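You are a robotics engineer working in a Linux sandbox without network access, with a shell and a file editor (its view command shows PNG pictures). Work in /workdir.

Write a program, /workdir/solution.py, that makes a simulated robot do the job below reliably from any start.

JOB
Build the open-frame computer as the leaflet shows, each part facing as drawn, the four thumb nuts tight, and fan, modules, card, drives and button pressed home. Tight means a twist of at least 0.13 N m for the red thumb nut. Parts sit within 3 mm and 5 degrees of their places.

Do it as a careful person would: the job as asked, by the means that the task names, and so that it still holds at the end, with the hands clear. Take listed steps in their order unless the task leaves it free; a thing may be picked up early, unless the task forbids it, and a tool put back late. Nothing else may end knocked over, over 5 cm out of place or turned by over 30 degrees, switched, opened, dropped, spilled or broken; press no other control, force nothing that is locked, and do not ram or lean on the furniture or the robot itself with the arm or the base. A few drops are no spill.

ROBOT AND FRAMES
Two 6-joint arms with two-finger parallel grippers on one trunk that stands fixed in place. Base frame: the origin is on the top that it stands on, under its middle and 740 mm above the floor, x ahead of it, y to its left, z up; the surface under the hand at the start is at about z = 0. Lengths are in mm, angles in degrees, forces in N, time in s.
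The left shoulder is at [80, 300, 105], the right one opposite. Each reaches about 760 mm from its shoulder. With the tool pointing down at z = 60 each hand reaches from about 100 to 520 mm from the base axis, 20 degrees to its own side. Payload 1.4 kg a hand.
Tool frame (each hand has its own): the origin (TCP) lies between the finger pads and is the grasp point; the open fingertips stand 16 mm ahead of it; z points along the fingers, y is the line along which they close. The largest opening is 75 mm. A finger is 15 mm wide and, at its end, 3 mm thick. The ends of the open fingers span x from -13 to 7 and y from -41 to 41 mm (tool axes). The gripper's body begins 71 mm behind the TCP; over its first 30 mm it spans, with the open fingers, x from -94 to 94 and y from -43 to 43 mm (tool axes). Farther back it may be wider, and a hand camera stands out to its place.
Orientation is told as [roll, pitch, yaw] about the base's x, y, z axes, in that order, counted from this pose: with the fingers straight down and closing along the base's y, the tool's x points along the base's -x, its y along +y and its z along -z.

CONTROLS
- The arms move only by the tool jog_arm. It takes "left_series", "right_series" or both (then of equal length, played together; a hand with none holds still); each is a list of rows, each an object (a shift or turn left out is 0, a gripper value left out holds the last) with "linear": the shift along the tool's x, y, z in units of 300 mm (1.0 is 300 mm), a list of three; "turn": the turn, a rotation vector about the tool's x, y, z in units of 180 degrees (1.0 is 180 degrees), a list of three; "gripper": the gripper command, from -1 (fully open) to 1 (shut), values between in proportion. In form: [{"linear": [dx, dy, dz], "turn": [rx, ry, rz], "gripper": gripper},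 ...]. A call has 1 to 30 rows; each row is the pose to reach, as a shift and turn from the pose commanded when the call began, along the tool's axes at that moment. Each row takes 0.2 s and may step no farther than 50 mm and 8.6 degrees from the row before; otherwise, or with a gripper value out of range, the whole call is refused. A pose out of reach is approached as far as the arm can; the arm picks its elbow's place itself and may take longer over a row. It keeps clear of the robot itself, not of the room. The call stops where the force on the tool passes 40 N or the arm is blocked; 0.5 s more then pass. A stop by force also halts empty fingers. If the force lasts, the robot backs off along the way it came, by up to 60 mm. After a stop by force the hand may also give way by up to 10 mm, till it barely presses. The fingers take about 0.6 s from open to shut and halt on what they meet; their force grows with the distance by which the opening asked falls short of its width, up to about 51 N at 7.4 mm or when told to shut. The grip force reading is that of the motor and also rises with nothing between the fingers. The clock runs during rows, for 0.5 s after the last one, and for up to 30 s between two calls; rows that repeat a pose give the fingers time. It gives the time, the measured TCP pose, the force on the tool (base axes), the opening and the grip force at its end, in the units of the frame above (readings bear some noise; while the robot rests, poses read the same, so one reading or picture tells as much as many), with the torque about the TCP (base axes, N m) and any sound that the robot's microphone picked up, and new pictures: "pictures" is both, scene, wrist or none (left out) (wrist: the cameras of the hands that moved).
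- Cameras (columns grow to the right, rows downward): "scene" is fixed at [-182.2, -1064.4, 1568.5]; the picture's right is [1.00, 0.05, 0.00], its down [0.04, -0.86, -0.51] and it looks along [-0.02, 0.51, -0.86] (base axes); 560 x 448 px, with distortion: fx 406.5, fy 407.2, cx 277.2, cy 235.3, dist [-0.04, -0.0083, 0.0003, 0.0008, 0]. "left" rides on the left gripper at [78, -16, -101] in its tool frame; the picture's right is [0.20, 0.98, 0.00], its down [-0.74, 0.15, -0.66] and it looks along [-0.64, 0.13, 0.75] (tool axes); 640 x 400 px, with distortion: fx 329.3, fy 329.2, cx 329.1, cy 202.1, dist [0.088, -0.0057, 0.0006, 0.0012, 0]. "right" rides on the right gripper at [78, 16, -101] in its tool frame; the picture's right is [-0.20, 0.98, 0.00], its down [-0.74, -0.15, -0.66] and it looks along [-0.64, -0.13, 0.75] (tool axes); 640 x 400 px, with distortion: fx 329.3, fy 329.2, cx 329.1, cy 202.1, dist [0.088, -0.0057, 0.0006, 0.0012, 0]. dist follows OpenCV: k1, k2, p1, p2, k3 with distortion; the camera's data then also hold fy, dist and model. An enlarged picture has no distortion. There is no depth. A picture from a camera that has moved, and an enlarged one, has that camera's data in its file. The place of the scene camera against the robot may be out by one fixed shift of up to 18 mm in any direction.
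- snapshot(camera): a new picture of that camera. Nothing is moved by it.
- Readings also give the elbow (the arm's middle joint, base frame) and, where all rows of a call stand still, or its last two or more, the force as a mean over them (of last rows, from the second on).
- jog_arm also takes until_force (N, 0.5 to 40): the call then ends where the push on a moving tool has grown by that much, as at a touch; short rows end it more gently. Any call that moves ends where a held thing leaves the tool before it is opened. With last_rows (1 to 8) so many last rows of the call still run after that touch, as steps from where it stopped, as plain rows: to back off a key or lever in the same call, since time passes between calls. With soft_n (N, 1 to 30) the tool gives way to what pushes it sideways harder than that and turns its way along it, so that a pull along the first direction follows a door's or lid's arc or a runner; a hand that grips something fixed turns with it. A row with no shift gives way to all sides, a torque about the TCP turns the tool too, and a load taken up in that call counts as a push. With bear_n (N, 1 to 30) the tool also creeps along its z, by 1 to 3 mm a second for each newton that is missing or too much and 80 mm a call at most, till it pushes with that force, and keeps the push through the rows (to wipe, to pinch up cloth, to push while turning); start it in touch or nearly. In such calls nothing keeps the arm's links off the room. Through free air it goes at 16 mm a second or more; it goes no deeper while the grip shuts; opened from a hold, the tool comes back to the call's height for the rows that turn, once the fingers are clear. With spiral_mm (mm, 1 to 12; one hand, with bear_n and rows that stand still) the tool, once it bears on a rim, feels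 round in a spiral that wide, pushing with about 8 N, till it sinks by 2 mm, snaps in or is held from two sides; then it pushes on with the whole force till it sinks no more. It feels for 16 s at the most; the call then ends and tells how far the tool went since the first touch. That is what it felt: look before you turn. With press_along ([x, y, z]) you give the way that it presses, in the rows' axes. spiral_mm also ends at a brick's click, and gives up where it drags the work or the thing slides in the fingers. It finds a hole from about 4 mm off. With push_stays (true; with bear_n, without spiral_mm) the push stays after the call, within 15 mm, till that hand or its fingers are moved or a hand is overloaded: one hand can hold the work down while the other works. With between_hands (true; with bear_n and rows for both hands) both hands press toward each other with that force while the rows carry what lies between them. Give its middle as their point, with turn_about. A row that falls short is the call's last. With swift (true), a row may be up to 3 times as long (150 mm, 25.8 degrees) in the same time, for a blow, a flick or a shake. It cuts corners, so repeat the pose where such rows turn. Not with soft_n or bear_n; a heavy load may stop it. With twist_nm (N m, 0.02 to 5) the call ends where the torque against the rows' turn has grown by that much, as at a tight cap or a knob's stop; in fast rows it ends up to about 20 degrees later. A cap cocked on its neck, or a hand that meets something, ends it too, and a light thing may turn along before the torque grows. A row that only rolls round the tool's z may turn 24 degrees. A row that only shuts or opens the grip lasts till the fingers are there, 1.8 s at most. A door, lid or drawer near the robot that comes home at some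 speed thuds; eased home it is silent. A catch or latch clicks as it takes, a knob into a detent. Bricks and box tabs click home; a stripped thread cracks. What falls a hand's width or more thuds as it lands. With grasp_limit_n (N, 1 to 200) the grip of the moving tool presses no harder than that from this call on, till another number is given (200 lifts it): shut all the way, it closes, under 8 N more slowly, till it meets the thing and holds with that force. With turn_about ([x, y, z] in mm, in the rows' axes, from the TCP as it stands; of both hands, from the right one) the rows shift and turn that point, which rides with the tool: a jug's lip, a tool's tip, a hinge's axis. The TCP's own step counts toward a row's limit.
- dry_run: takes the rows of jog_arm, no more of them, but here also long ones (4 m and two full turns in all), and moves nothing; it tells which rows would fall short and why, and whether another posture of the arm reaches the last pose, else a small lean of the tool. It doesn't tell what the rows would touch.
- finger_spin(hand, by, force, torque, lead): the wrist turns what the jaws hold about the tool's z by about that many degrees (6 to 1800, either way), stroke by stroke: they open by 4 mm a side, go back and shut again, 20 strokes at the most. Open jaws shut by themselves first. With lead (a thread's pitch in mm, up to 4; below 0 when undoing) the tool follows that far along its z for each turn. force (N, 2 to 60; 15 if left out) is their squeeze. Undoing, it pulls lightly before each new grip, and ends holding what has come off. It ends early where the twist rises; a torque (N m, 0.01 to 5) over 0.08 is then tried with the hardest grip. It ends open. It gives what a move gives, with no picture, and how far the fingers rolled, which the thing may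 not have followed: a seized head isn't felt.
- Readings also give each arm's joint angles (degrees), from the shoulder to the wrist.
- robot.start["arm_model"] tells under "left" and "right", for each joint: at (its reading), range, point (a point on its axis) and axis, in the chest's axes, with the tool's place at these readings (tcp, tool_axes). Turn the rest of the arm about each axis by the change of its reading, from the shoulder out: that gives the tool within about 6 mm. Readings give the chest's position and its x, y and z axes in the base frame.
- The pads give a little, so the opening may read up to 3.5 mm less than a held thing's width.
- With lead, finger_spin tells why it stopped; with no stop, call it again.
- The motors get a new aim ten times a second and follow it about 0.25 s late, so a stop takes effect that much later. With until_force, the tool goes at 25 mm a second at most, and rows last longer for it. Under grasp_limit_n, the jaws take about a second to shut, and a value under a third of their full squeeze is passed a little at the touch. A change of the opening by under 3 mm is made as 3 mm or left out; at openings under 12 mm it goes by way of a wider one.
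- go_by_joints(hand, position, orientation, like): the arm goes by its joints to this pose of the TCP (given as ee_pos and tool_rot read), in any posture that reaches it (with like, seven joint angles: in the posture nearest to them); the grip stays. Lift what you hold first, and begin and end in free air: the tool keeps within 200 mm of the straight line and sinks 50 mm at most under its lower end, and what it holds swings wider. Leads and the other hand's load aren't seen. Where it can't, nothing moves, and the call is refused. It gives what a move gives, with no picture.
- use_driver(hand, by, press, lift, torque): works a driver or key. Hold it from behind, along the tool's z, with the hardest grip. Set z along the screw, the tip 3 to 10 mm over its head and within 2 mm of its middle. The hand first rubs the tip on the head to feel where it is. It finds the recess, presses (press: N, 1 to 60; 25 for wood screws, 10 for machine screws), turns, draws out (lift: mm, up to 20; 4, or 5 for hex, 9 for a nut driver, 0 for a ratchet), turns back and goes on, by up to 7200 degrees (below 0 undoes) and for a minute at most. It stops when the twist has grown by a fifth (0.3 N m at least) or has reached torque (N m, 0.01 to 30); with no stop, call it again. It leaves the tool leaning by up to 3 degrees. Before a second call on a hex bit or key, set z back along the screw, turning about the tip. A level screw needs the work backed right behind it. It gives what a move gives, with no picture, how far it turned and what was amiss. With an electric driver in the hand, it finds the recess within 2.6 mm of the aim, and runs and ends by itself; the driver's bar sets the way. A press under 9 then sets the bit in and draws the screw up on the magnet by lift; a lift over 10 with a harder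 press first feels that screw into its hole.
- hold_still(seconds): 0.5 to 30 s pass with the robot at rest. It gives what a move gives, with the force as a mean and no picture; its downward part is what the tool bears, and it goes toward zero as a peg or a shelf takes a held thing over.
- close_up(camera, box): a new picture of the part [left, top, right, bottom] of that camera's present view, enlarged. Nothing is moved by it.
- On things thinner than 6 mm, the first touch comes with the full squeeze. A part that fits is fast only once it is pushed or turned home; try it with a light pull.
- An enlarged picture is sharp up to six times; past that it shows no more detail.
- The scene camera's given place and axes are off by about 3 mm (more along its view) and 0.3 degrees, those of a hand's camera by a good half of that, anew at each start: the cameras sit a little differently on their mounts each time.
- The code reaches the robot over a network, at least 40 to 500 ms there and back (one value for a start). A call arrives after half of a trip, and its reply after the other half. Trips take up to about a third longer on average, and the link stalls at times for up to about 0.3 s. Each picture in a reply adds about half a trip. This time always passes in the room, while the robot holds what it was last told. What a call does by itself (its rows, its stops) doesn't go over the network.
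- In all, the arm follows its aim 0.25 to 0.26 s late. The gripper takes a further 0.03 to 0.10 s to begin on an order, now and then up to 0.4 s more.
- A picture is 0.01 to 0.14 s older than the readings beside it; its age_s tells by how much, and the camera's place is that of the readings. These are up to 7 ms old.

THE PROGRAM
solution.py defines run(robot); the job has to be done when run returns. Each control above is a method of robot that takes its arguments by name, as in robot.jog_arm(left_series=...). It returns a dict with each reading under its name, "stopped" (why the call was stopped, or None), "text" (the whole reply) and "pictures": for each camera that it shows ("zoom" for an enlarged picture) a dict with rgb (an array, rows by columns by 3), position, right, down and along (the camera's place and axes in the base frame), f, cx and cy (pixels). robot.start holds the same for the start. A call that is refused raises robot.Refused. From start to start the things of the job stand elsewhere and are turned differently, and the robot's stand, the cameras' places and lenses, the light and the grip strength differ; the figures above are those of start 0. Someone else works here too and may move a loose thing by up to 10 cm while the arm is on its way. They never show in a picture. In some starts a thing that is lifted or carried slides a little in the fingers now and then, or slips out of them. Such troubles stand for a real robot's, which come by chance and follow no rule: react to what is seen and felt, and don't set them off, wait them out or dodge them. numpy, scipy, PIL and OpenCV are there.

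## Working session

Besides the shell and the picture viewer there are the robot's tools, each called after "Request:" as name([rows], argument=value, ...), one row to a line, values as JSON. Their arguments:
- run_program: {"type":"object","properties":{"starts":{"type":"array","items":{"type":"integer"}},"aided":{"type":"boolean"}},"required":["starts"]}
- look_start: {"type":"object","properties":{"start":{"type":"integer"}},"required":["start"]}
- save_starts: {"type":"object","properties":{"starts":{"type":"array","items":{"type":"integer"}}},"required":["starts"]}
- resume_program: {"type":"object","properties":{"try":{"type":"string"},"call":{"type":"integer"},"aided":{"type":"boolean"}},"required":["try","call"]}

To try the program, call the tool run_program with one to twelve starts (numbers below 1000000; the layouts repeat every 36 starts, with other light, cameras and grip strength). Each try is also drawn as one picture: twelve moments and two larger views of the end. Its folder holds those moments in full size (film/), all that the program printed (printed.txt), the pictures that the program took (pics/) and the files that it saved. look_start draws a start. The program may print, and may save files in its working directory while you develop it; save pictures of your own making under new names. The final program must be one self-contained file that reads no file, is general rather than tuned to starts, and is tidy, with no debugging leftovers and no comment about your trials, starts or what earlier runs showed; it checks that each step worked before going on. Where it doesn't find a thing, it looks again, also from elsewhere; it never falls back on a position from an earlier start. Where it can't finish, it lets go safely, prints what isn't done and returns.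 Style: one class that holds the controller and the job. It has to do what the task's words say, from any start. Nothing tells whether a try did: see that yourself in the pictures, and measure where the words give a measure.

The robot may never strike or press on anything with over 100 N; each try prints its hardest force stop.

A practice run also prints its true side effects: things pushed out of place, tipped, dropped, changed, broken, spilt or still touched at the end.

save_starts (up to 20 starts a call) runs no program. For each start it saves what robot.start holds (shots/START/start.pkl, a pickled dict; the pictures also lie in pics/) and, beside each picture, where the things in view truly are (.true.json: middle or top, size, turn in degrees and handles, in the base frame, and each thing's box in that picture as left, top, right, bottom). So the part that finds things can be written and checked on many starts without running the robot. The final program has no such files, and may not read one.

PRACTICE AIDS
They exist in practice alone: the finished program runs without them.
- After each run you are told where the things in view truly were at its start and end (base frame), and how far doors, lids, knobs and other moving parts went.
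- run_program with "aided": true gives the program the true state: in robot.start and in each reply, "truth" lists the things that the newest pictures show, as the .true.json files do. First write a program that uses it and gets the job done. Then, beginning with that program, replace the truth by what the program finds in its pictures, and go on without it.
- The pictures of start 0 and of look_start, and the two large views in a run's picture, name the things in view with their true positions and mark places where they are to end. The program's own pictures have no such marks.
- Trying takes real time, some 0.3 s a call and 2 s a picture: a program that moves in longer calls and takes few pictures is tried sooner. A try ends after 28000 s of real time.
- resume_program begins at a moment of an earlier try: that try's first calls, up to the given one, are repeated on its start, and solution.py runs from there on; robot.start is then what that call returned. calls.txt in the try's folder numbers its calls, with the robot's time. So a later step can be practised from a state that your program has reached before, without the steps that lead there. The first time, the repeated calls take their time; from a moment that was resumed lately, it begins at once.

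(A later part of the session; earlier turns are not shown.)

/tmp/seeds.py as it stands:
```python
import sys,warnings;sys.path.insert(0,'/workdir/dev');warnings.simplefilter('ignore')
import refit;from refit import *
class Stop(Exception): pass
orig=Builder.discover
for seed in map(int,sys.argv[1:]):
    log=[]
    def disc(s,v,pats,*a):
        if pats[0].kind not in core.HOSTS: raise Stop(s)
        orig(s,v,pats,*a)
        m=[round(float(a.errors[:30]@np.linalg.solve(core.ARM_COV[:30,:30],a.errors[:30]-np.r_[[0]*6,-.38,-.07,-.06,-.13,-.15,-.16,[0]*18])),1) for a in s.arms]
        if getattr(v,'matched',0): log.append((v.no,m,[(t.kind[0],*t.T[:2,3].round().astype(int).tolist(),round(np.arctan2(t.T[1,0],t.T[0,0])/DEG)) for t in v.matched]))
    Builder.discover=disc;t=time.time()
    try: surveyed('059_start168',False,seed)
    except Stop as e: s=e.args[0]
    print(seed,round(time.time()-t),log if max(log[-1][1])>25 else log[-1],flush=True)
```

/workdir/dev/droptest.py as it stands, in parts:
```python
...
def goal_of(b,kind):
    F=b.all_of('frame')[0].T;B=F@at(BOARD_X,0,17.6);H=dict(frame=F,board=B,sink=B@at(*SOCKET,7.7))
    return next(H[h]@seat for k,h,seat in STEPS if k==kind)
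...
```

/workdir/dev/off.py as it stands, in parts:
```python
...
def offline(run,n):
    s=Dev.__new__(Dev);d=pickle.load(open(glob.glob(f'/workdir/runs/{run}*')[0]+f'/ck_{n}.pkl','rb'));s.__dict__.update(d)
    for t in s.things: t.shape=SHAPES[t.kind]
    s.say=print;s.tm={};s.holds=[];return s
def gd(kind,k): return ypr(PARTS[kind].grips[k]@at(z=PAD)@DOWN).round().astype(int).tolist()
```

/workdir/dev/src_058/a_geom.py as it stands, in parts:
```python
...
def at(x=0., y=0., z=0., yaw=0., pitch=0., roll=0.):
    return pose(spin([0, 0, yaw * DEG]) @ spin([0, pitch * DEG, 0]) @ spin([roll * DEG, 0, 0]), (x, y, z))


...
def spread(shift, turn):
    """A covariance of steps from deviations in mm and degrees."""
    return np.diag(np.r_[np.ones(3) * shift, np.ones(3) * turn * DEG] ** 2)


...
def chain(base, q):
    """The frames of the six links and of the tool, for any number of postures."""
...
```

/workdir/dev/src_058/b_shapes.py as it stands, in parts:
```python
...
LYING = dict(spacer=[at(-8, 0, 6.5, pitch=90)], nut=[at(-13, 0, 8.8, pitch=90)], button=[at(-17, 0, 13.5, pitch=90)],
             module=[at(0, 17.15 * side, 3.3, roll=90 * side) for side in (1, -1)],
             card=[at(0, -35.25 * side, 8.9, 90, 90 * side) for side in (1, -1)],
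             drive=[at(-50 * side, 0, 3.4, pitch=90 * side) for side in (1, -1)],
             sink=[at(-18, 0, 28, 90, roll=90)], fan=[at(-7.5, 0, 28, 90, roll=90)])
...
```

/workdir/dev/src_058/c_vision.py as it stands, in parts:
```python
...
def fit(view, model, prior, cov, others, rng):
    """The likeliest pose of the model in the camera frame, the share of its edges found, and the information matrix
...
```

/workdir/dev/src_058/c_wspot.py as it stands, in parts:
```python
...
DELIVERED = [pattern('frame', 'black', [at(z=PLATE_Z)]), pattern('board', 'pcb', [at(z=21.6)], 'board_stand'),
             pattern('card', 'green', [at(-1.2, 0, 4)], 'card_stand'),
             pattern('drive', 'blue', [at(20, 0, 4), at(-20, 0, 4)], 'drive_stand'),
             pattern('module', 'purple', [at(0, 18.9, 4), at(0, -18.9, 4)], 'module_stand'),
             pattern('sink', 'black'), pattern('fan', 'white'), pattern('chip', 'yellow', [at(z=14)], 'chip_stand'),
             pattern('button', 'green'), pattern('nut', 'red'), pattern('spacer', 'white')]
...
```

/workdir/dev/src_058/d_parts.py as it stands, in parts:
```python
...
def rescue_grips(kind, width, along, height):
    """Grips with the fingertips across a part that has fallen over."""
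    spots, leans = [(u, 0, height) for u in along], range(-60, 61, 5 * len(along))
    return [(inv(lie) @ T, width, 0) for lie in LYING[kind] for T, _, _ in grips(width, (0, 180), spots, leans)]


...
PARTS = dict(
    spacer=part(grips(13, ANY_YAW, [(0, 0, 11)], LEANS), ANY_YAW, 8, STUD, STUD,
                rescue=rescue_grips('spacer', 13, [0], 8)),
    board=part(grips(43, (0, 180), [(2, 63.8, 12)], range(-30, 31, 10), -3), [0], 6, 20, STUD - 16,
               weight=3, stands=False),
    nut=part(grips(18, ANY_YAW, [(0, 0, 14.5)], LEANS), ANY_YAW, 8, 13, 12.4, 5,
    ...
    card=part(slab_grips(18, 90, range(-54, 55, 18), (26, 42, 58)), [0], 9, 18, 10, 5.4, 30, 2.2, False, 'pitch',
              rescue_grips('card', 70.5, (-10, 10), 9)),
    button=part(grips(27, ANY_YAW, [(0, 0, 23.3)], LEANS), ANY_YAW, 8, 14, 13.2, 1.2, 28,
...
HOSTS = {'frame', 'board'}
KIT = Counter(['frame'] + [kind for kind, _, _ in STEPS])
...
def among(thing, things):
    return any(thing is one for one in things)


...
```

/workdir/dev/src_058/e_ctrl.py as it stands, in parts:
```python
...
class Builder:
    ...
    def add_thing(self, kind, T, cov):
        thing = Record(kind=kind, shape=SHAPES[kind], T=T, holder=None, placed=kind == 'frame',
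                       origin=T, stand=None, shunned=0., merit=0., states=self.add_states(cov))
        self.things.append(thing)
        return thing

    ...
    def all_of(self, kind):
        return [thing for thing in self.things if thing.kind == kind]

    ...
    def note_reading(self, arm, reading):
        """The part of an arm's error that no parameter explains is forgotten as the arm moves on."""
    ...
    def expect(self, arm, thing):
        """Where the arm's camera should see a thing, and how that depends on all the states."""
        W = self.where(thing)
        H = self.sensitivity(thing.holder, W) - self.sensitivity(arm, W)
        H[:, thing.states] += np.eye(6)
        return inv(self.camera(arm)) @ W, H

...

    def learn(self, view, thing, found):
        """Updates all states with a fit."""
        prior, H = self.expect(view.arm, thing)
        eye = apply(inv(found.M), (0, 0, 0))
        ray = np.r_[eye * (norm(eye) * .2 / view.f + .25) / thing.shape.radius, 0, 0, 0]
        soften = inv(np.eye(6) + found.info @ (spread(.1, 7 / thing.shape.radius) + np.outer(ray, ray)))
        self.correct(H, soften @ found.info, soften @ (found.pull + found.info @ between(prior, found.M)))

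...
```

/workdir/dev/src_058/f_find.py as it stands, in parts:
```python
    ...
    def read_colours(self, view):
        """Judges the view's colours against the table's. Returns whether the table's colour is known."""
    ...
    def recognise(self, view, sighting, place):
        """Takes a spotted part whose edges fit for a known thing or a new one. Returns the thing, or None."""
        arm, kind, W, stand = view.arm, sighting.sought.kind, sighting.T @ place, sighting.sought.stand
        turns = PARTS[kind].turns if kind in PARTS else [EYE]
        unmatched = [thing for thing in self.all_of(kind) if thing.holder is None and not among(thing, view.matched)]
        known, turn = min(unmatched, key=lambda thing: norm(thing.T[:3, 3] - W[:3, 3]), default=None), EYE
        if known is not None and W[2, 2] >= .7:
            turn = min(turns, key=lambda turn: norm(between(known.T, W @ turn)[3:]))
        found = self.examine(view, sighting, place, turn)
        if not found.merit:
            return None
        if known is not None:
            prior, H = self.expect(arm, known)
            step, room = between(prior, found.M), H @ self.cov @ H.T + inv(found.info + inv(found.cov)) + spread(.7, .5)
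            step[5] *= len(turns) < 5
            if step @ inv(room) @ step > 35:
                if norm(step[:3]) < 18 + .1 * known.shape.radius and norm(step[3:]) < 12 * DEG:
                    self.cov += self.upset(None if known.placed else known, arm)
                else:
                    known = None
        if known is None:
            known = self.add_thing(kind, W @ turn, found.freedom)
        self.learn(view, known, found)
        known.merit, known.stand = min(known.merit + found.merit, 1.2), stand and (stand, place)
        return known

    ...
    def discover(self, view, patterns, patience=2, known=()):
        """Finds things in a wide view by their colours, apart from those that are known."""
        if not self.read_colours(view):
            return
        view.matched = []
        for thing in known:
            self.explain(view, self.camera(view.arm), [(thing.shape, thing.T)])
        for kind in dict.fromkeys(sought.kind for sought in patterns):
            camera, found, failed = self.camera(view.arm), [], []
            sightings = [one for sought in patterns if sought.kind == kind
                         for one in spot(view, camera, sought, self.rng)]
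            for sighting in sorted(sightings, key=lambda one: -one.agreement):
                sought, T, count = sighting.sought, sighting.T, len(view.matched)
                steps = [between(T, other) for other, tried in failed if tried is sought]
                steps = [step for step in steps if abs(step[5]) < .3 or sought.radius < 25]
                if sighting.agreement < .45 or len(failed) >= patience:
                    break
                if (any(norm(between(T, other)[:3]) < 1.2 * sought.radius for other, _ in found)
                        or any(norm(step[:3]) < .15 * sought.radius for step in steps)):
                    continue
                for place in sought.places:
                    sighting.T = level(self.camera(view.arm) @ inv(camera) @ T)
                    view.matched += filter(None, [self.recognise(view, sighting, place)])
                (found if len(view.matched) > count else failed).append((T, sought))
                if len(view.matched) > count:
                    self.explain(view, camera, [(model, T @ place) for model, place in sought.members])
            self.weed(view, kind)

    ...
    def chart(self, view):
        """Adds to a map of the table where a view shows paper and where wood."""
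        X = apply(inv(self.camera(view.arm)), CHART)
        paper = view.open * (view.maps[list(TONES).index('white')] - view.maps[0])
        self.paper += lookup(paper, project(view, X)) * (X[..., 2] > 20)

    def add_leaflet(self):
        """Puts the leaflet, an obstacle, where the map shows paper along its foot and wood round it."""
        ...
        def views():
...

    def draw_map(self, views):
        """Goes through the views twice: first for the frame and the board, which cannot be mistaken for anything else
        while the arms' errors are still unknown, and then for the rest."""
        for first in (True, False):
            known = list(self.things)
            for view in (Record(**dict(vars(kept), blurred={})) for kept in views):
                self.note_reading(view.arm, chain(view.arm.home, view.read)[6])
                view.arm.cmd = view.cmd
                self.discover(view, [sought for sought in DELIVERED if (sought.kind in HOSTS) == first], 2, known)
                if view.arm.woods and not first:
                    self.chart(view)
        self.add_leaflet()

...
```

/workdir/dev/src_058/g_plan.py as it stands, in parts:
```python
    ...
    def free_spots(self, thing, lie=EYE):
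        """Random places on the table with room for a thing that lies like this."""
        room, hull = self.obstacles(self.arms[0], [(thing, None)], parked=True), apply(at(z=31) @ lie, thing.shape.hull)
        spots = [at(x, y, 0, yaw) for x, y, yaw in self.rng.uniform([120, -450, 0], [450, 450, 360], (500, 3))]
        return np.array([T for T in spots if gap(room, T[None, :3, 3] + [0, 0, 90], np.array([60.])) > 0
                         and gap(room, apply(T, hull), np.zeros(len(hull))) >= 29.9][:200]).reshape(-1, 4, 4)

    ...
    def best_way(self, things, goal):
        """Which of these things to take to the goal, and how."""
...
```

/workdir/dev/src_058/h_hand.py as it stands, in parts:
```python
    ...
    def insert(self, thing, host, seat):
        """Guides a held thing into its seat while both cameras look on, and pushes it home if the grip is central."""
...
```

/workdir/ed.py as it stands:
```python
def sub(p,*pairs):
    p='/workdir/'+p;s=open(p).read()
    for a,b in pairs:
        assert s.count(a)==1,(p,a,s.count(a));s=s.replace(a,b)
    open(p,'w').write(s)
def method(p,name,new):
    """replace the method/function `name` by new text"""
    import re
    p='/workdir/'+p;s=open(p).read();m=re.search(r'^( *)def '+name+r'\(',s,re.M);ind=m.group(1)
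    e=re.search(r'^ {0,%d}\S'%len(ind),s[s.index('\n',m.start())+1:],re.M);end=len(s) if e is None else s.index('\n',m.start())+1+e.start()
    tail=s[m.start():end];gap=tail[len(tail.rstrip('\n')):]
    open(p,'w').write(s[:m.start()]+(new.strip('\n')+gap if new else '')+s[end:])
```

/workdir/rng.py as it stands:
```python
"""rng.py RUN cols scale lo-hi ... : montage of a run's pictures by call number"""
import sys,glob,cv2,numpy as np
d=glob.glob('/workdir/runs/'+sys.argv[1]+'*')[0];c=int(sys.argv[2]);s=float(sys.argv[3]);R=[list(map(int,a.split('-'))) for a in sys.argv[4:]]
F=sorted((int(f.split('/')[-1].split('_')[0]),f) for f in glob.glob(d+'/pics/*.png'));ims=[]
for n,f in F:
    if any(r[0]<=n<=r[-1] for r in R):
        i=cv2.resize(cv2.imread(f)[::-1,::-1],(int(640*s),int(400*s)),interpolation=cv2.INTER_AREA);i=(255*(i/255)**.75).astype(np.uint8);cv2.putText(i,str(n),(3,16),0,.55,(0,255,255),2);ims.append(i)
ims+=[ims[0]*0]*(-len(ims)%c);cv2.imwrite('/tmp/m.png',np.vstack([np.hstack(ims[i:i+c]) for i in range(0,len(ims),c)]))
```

```bash
cd /workdir; cat dev/droptest.py | head -90; ls runs/*/ck_*.pkl | sed 's/runs.//' | awk -F/ '{a[$1]=a[$1]" "substr($2,4,length($2)-7)} END{for(k in a)print k,a[k]}' | sort | tail -22 | cut -c1-200; ls runs/059_start170/pics | grep png | sort -n | awk '$1+0>1250{printf "%s ", $1}' | sed 's/.png//g;s/_zoom//g;s/_left/L/g;s/_right/R/g'
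```

```text
import sys;sys.path.insert(0,'/workdir/dev')
from harness import *
def goal_of(b,kind):
    F=b.all_of('frame')[0].T;B=F@at(BOARD_X,0,17.6);H=dict(frame=F,board=B,sink=B@at(*SOCKET,7.7))
    return next(H[h]@seat for k,h,seat in STEPS if k==kind)
def truth(b,kind): return [(t['centre'],t['yaw'],t.get('tilt')) for t in b.robot.truth or [] if t['name'] in NAMES and NAMES[t['name']][0]==kind]
def drop(b,kind,rng,where=None,tilt=25):
    goal=goal_of(b,kind);way,thing=b.best_way([t for t in b.all_of(kind) if not getattr(t,'tested',0)],goal);arm,k=way.holds[0];b.current=thing;b.holds=way.holds
    b.pick(arm,thing,k);R=pose(b.where(thing)[:3,:3])
    spots=b.free_spots(thing) if where is None else [b.all_of('frame')[0].T@at(*rng.uniform([-110,-50],[20,50])) for _ in range(100)]
    for S in spots:
        T=at(S[0,3],S[1,3],S[2,3]+rng.uniform(55,110),rng.uniform(-40,40),*rng.uniform(-tilt,tilt,2))@R@inv(thing.T);q=b.solve(arm,T)
        if b.slack(arm,q)>8 and S[0,3]>200 and b.clearance(arm,q,arm.width,b.obstacles(arm),b.load(arm))[0]>15 and b.travel(arm,q): break
    else: b.say('no drop place')
    b.say('DROP',kind,ypr(b.where(thing)).round())
    try: b.set_fingers(arm,OPEN);b.set_fingers(arm,0)
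    except RuntimeError as e: b.say(e)
    if arm.held is not None:
        try: b.lose(arm)
        except RuntimeError: pass
def rescue(b,kind):
    known=b.all_of(kind);goal=goal_of(b,kind);b.holds=[]
    for attempt in range(4):
        try:
            b.recover();b.search([kind]);new=[t for t in b.all_of(kind) if not any(t is o for o in known)]
            b.say('SEARCHED',kind,[ypr(b.where(t)).round(1) for t in new],'TRUE',truth(b,kind))
            if not new: b.say('RESULT',kind,'not found');return
            held=[t for t in new if t.holder is not None]
            thing=b.bring(held or [min(new,key=lambda t:norm(t.T[:2,3]-b.last_seen[:2,3]))],goal);thing.tested=1
            b.say('RESULT',kind,'OK',attempt,thing.holder.name,thing.holder.width);b.inspect(thing.holder,thing);b.say('TRUE',truth(b,kind),ypr(b.where(thing)).round())
            b.lay_down(thing.holder);b.things.append(thing)
            return
        except RuntimeError as e: b.say('  trouble',kind,e)
    b.say('RESULT',kind,'FAILED')
    for arm in b.arms:
        if arm.held is not None:
            try: b.lay_down(arm)
            except RuntimeError as e: b.say(e);arm.held.T=b.where(arm.held);arm.held.holder=None;arm.held=None;b.set_fingers(arm,OPEN)
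def main(b,plan,seed):
    rng=np.random.default_rng(seed)
    try:
        if not b.things: b.begin();b.checkpoint('survey')
        for kind,where,tilt in plan:
            try: drop(b,kind,rng,where,tilt)
            except RuntimeError as e: b.say('could not drop',kind,e);b.recover();continue
            b.checkpoint('dropped '+kind);rescue(b,kind);b.checkpoint('rescued '+kind)
        b.finish()
    except Exception:
        import traceback;traceback.print_exc(file=sys.stdout)
    finally: b.dump()
def upturn(b,kind,lie=None):
    lie=UPTURNED[kind] if lie is None else lie
    thing=[t for t in b.all_of(kind) if not t.placed and not getattr(t,'tested',0)][0];b.current=thing
    spots=b.free_spots(thing);spots=spots[np.argsort(norm(np.c_[spots[:,0,3]-300,np.abs(spots[:,1,3])-200]))]
    for attempt in range(3):
        try:
            cands=[spots[np.argmin(norm(spots[:,:2,3]-[300,y]))] for y in(-300,300,0)];way=min((b.passage(thing,b.outset(thing),b.station(thing,c@lie,False)) for c in cands),key=lambda w:w.cost);b.note('way',way,thing);need(way.cost<np.inf,'no chain');b.holds=way.holds
            if thing.holder is None: b.pick(way.holds[0][0],thing,way.holds[0][1])
            for arm,k in way.holds[1:]: b.hand_over(thing,arm,k)
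            break
        except RuntimeError as e: b.say('  trouble',e);b.recover()
    arm=thing.holder;need(arm is not None,'not held');b.park(b.partner(arm))
    tools=spots@lie@inv(thing.T);costs=b.reach_cost(arm,tools,40)+np.arange(len(tools))/30;room=b.obstacles(arm)
    (k,),cost=cheapest(costs,lambda k:b.crowding(arm,at(z=2)@tools[k],arm.width+8,room))
    need(cost<np.inf and b.travel(arm,b.solve(arm,at(z=40)@tools[k])),'no place');b.slide(arm,at(z=1)@tools[k],5);b.release(arm)
    b.say('UPTURNED',kind,ypr(thing.T).round(),f'v{len(b.views)}');b.take(arm,thing.T[:3,3],2*thing.shape.radius+40)
    for _ in range(2):
        a=b.overlook(thing.T[:3,3],170)
        if a is not None: b.look(a,[t for t in b.by_size() if t is not thing]);b.take(a,thing.T[:3,3],2*thing.shape.radius+40)
    b.forget(thing)
def flips(b,kinds,also=True):
    try:
        for kind,lie in kinds:
            try: upturn(b,kind,lie)
            except RuntimeError as e: b.say('could not upturn',kind,e);b.recover();continue
            b.checkpoint('upturned '+kind)
            if also: rescue(b,kind);b.checkpoint('rescued '+kind)
        b.finish()
    except Exception:
        import traceback;traceback.print_exc(file=sys.stdout)
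    finally: b.dump()
def tumble(b,kind,rng,where=None,lie=None):
    """lets a part fall from a hand that is turned far over"""
    goal=goal_of(b,kind);way,thing=b.best_way([t for t in b.all_of(kind) if not t.placed],goal);arm,k=way.holds[0];b.current=thing;b.holds=way.holds
    b.pick(arm,thing,k);b.park(b.partner(arm));room=b.obstacles(arm)
    spots=b.free_spots(thing) if where is None else [b.all_of('frame')[0].T@at(*rng.uniform([-110,-50],[60,50])) for _ in range(100)]
    for S in list(spots)*30:
        R=Rotation.random(1,rng).as_matrix()[0]
        if not -.7<R[2,2]<.1: continue
        T=pose(R,S[:3,3]+[0,0,rng.uniform(90,150)])@inv(thing.T);q=b.solve(arm,T)
048_start76  1113 1204 146 209 259 306 350 419 577 722 769 822 960
048_start77  146 232 381 430 630
048_start83  1026 1192 1300 146 208 260 328 374 428 599 754 816 874
048_start87  1073 1228 1287 1397 1596 1720 1893 333 400 452 515 629 721
048_start88  1100 1184 146 193 248 298 353 407 559 720 777 823 966
049_start74  148 194 280 418
049_start77  148 194 343 554
051_start79  1128 1207 1257 1305 1435 148 1488 1547 1601 205 258 311 356 418 572 719 770 827 972
051_start81  1103 1154 1207 1256 1303 1363 1436 148 1584 189 233 292 338 400 555 707 752 811 962
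051_start82  1064 1263 1310 1373 1441 148 1575 1634 1698 1754 208 259 317 380 447 617 775 838 897
051_start84  1001 1149 1250 1340 1410 148 1533 1598 1649 1703 203 265 312 362 412 576 727 782 849
051_start85  1006 1243 1286 1342 1391 148 1512 1565 1616 1681 195 256 307 367 423 578 748 798 862
051_start86  1109 1168 148 206 254 314 382 435 597 738 785 832 970
052_start125  1002 1150 1225 1271 1338 1468 148 1513 1583 1653 208 254 306 348 414 583 719 765 817
052_start126  1116 1164 1219 1277 1329 1385 1467 148 1531 203 258 306 353 413 559 703 749 825 975
052_start127  1002 1151 1196 1268 1313 1363 1409 148 1480 1686 195 244 296 345 446 615 759 804 852
052_start130  1042 1200 1258 1317 1376 148 1502 1556 1628 1696 212 274 326 380 446 602 759 810 876
052_start131  1031 1164 1230 1284 1329 1391 1447 148 1579 1701 187 239 284 347 413 562 764 813 873
052_start86  1110 1162 1204 1245 1426 1477 148 1602 1716 210 256 301 361 407 586 733 779 829 969
055_start126  209 275 339
056_start126  406 471 530 593 650 719 785
057_start126  1013 1042 1318 766 878 942
1252L 1253 1255 1260 1265 1268 1274 1277 1280 1286L 1287 1289 1291 1297 1298 1302L 1303 1305 1307 1309 1311 1312L 1313 1315 1320 1325 1330 1334 1336 1338 1339L 1340 1342 1349 1355 1361 1368 1370 1372 1373L 1374 1376 1382 1388 1394 1399 1401 1403 1404L 1405 1407 1410 1413 1415 1417 1419 1424L 1425 1428 1433 1435 1440 1446 1448 1450 1451L 1452 1454 1457 1459 1461 1463 1465 1466L 1467 1469 1471 1476 1480 1485 1487 1489 1490L 1491 1493 1495 1501 1504 1506 1509 1511 1512L 1513 1515 1520 1523 1525 1527 1529 1534L 1535 1537 1542 1547 1552 1554 1556 1558 1559L 1560 1562 1564 1570 1573 1577 1579 1581 1582L 1583 1585 1589 1596 1600 1603 1605 1607 1608L 1609 1611 1614 1616 1619 1626 1628 1630 1631L 1632 1634 1639 1645 1647 1649 1651 1656L 1657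 1659 1661 1666 1670 1673 1675 1677 1678L 1679 1681 1683 1690 1695 1702 1704 1706 1707L 1708 1710 1712 1715 1717 1719 1721 1722L 1723 1725 1728 1730 1733 1740 1742 1744 1745L 1746 1748 1754 1760 1763 1769 1771 1773 1778L 1779 1782 1786 1788 1790 1792 1794 1795L 1796 1798 1804 1807 1809 1812 1814 1816 1817L 1818 1820 1822 1828 1830 1834 1836 1838 1839L 1840 1842 1845 1848 1854 1857 1859 1861 1862L 1863 1865 1871 1877 1884 1890 1892 1894 1899L 1900 1902 1905 1907 1909 1912 1914 1916 1917L 1918 1920 1922 1924 1930 1934 1936 1938 1939L 1940 1942 1948 1951 1957 1962 1964 1966 1967L 1968 1970 1972 1975 1977 1981 1983 1986 1987L 1988 1990 1992 1998 2003 2006 2008 2010 2015L 2016 2018 2021 2024 2026 2028 2030 2032 2033L 2034 2036 2038 2040 2042 2043L 2044 2046 2049 2055 2061 2066 2068 2070 2071L 2072 2074 2077 2081 2084 2088 2090 2092 2093L 2094 2097 2100 2102 2104 2106 2112 2118R 2119 2121 2125 2132 2133 2138 2144L 2145 2147 2149 2153 2154 2159 2165R 2166 2168 2170 2176 2177 2191R 2192L 2193 2194 2197 2198 2201 2202 2207 2208 2211 2212 2218 2219 2221 2222 2225 2226 2236L 2237 2239 2242 2252 2253 2258L 2259 2261 2266 2271 2273 2277 2279 2282 2292R 2293 2295 2297 2306R 2310R 2311 2316R 2318 2320 2322 2327 2328 2336R 2337L 2338 2339 2341 2342 2346 2347 2351 2352 2354 2355 2357 2358 2361 2362 2370R 2371 2373 2375 2378 2386R 2387L 2388 2389 2391 2392 2396 2397 2402 2403 2408 2409 2415 2416 2419 2420 2423 2424 2434R 2435 2437 2446 2454 2455 2458 2459 2468R 2469L 2470 2471 2473 2474 2478 2479 2481 2482 2484 2485 2489 2490 2493 2494 2503R 2504 2506 2509 2515 2522R 2523 2525 2527 2530 2538R 2539L 2540 2541 2543 2544 2546 2547 2552 2553 2556 2557 2567R 2568 2570 2574 2582 2583 2592R 2593L 2594 2595 2597 2598 2603 2604 2609 2610 2614 2615 2617 2618 2622 2623 2625 2626 2629 2630 2639R 2640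 2642 2644 2650 2657R 2658 2660 2662 2667 2675R 2676L 2677 2678 2680 2681 2687 2688 2694 2695 2700 2701 2707 2708 2712 2713 2717 2718 2719R 2720L 2721 2722 2725 2726 2731 2732 2734 2735 2738 2739 2742 2743 2748R 2749L 2750 2751 2753 2754 2758 2759 2764 2765 2770 2771 2777 2778 2781 2782 2785 2786 2789 2790 
```

```bash
cd /workdir; python - <<'EOF'
from ed import *
sub('src/b_shapes.py',("at(0, -35.25 * side, 8.9, 90, 90 * side)","at(0, -41 * side, 8.9, 90, 90 * side)"))
sub('src/d_parts.py',("rescue_grips('card', 70.5, (-10, 10), 9)","rescue_grips('card', 59.1, (-10, 10), 17)"))
sub('src/e_ctrl.py',
('''    def learn(self, view, thing, found):
        """Updates all states with a fit."""
        prior, H = self.expect(view.arm, thing)
''','''    def learn(self, view, thing, found, trusted=True):
        """Updates all states with a fit or, if it is not trusted, those of the thing alone."""
        prior, H = self.expect(view.arm, thing)
        H[:, view.arm.states] *= trusted
'''))
sub('src/f_find.py',
('''        if known is None:
            known = self.add_thing(kind, W @ turn, found.freedom)
        self.learn(view, known, found)
''','''        surplus = known is None and len(self.all_of(kind)) >= KIT[kind]
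        if known is None:
            known = self.add_thing(kind, W @ turn, found.freedom)
        self.learn(view, known, found, not surplus)
        self.cov[known.states, known.states] += surplus * spread(3, 1)
'''),
('''        if not self.read_colours(view):
            return
        view.matched = []
        for thing in known:
''','''        view.matched = []
        if not self.read_colours(view):
            return
        for thing in known:
'''))
method('src/f_find.py','draw_map','''    def go_through(self, views, hosts):
        """Finds the frame and the board, or else the other parts, in these views. Returns how many matches hold."""
        known, matched = list(self.things), []
        for view in (Record(**dict(vars(kept), blurred={})) for kept in views):
            self.note_reading(view.arm, chain(view.arm.home, view.read)[6])
            view.arm.cmd = view.cmd
            self.discover(view, [sought for sought in DELIVERED if (sought.kind in HOSTS) == hosts], 2, known)
            matched += view.matched
            if view.arm.woods and not hosts:
                self.chart(view)
        return sum(among(thing, self.things) for thing in matched)

    def draw_map(self, views):
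        """Finds the frame and the board first, which are the surest things while the arms' errors are still unknown.
        All else rests on that, so it is done twice and the better draft is kept."""
        left, right = self.arms
        blank, drafts = (self.cov, self.things, left.errors, right.errors), []
        for _ in range(2):
            self.cov, self.things, left.errors, right.errors = (each.copy() for each in blank)
            drafts.append((self.go_through(views, True), self.cov, self.things, left.errors, right.errors))
        _, self.cov, self.things, left.errors, right.errors = max(drafts, key=lambda draft: draft[0])
        self.go_through(views, False)
        self.add_leaflet()
''')
EOF
./mk.sh; python final.py; sed -n '/def go_through/,/def begin/p' src/f_find.py | tail -16
cat > /tmp/card.py <<'EOF'
import sys,warnings;sys.path.insert(0,'/workdir/dev');warnings.simplefilter('ignore')
from off import *
from droptest import goal_of
s=offline('052_start126',148);c=s.all_of('card')[0];goal=goal_of(s,'card')
for lie in core.LYING['card']:
  for S in s.free_spots(c,lie)[:3]:
    c.T=S@lie;w,_=s.best_way([c],goal);print(S[:2,3].round(),round(w.cost,1),[(a.name,gd('card',k),PARTS['card'].widths[k]) for a,k in getattr(w,'holds',[])])
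EOF
sed -i 's/print(seed,round(time.time()-t),log if max(log\[-1\]\[1\])>25 else log\[-1\],flush=True)/print(seed,round(time.time()-t),*log,sep="\\n",flush=True)/' /tmp/seeds.py
export OMP_NUM_THREADS=1 OPENBLAS_NUM_THREADS=1; (timeout 120 python /tmp/seeds.py 11 > /tmp/s1.txt 2>&1 &); timeout 100 python /tmp/card.py; python rng.py 059_start170 5 .56 2396-2490
```

```text
unused: []
undefined: []
2410 lines; 0 over 130; 0 over 120; max 120
                self.chart(view)
        return sum(among(thing, self.things) for thing in matched)

    def draw_map(self, views):
        """Finds the frame and the board first, which are the surest things while the arms' errors are still unknown.
        All else rests on that, so it is done twice and the better draft is kept."""
        left, right = self.arms
        blank, drafts = (self.cov, self.things, left.errors, right.errors), []
        for _ in range(2):
            self.cov, self.things, left.errors, right.errors = (each.copy() for each in blank)
            drafts.append((self.go_through(views, True), self.cov, self.things, left.errors, right.errors))
        _, self.cov, self.things, left.errors, right.errors = max(drafts, key=lambda draft: draft[0])
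        self.go_through(views, False)
        self.add_leaflet()

    def begin(self):
```

View /tmp/m.png

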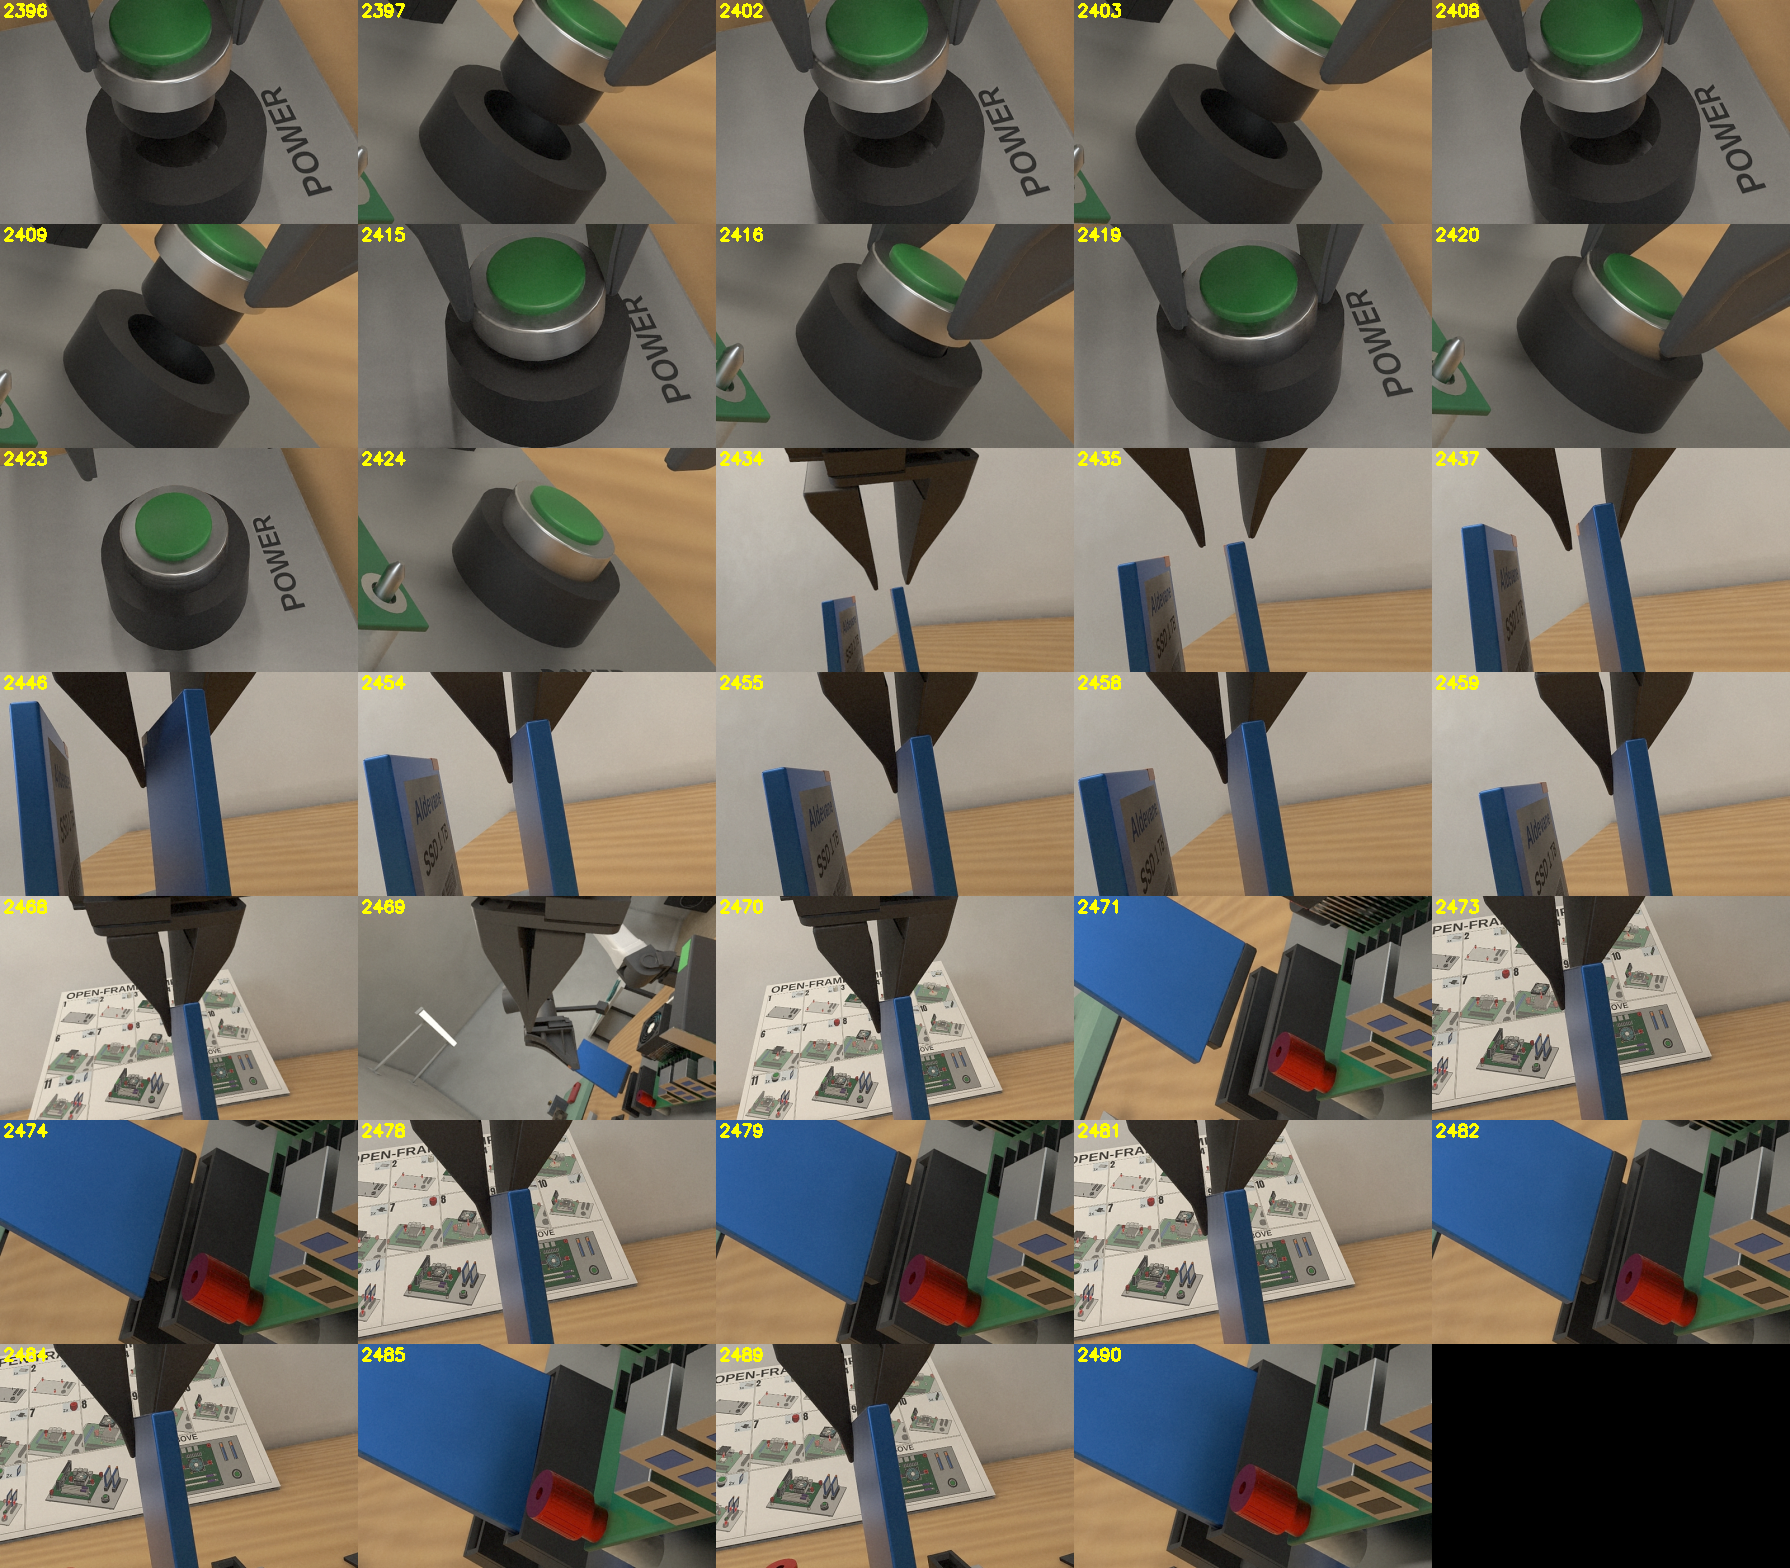

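```bash
cd /workdir; export OMP_NUM_THREADS=1 OPENBLAS_NUM_THREADS=1; sed -i 's/052_start126.,148/052_start126'"'"',1277/' /tmp/card.py; timeout 60 python /tmp/card.py; cat /tmp/s1.txt; python rng.py 059_start170 5 .56 1286-1338 1656-1675 2093-2112 2357-2362
```

```text
11
78
(22, [0.2, 0.0], [('b', 306, 454, -88)])
(27, [1.2, 0.0], [('b', 302, 446, -90)])
(32, [1.5, 0.0], [('f', 301, 162, -88), ('b', 308, 452, -89)])
(36, [0.3, 0.0], [('f', 297, 161, -89)])
(41, [0.2, 0.0], [('f', 297, 161, -89)])
(46, [0.1, 0.0], [('f', 298, 162, -89)])
(63, [-0.0, 0.0], [('f', 296, 160, -89), ('b', 307, 450, -90)])
(67, [0.0, 0.0], [('f', 296, 161, -89), ('b', 306, 450, -90)])
(72, [-0.1, 0.0], [('b', 306, 450, -90)])
(77, [-0.8, 0.0], [('b', 305, 450, -90)])
(81, [-0.7, 0.0], [('b', 306, 450, -90)])
(114, [-0.7, 0.0], [('f', 363, 163, -87)])
(123, [-0.7, 0.6], [('f', 296, 160, -89), ('b', 306, 450, -90)])
(135, [-0.7, 4.0], [('b', 306, 450, -90)])
(140, [-0.7, 4.5], [('f', 296, 160, -89)])
(22, [0.2, 0.0], [('b', 306, 455, -88)])
(27, [1.7, 0.0], [('b', 303, 446, -90)])
(32, [2.2, 0.0], [('f', 303, 165, -88), ('b', 309, 454, -89)])
(36, [1.3, 0.0], [('f', 302, 165, -88)])
(41, [1.2, 0.0], [('f', 302, 165, -88)])
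(46, [1.1, 0.0], [('f', 302, 165, -88)])
(63, [0.5, 0.0], [('f', 300, 163, -88), ('b', 308, 452, -89)])
(67, [0.7, 0.0], [('f', 300, 163, -88), ('b', 308, 453, -89)])
(72, [0.5, 0.0], [('b', 308, 453, -89)])
(77, [-0.2, 0.0], [('b', 307, 453, -89)])
(123, [-0.5, 0.8], [('f', 297, 162, -89), ('b', 307, 452, -90)])
(128, [-0.4, 1.4], [('b', 307, 452, -90)])
(135, [-0.3, 4.0], [('b', 307, 452, -90)])
(140, [-0.3, 4.3], [('f', 297, 162, -89)])
```

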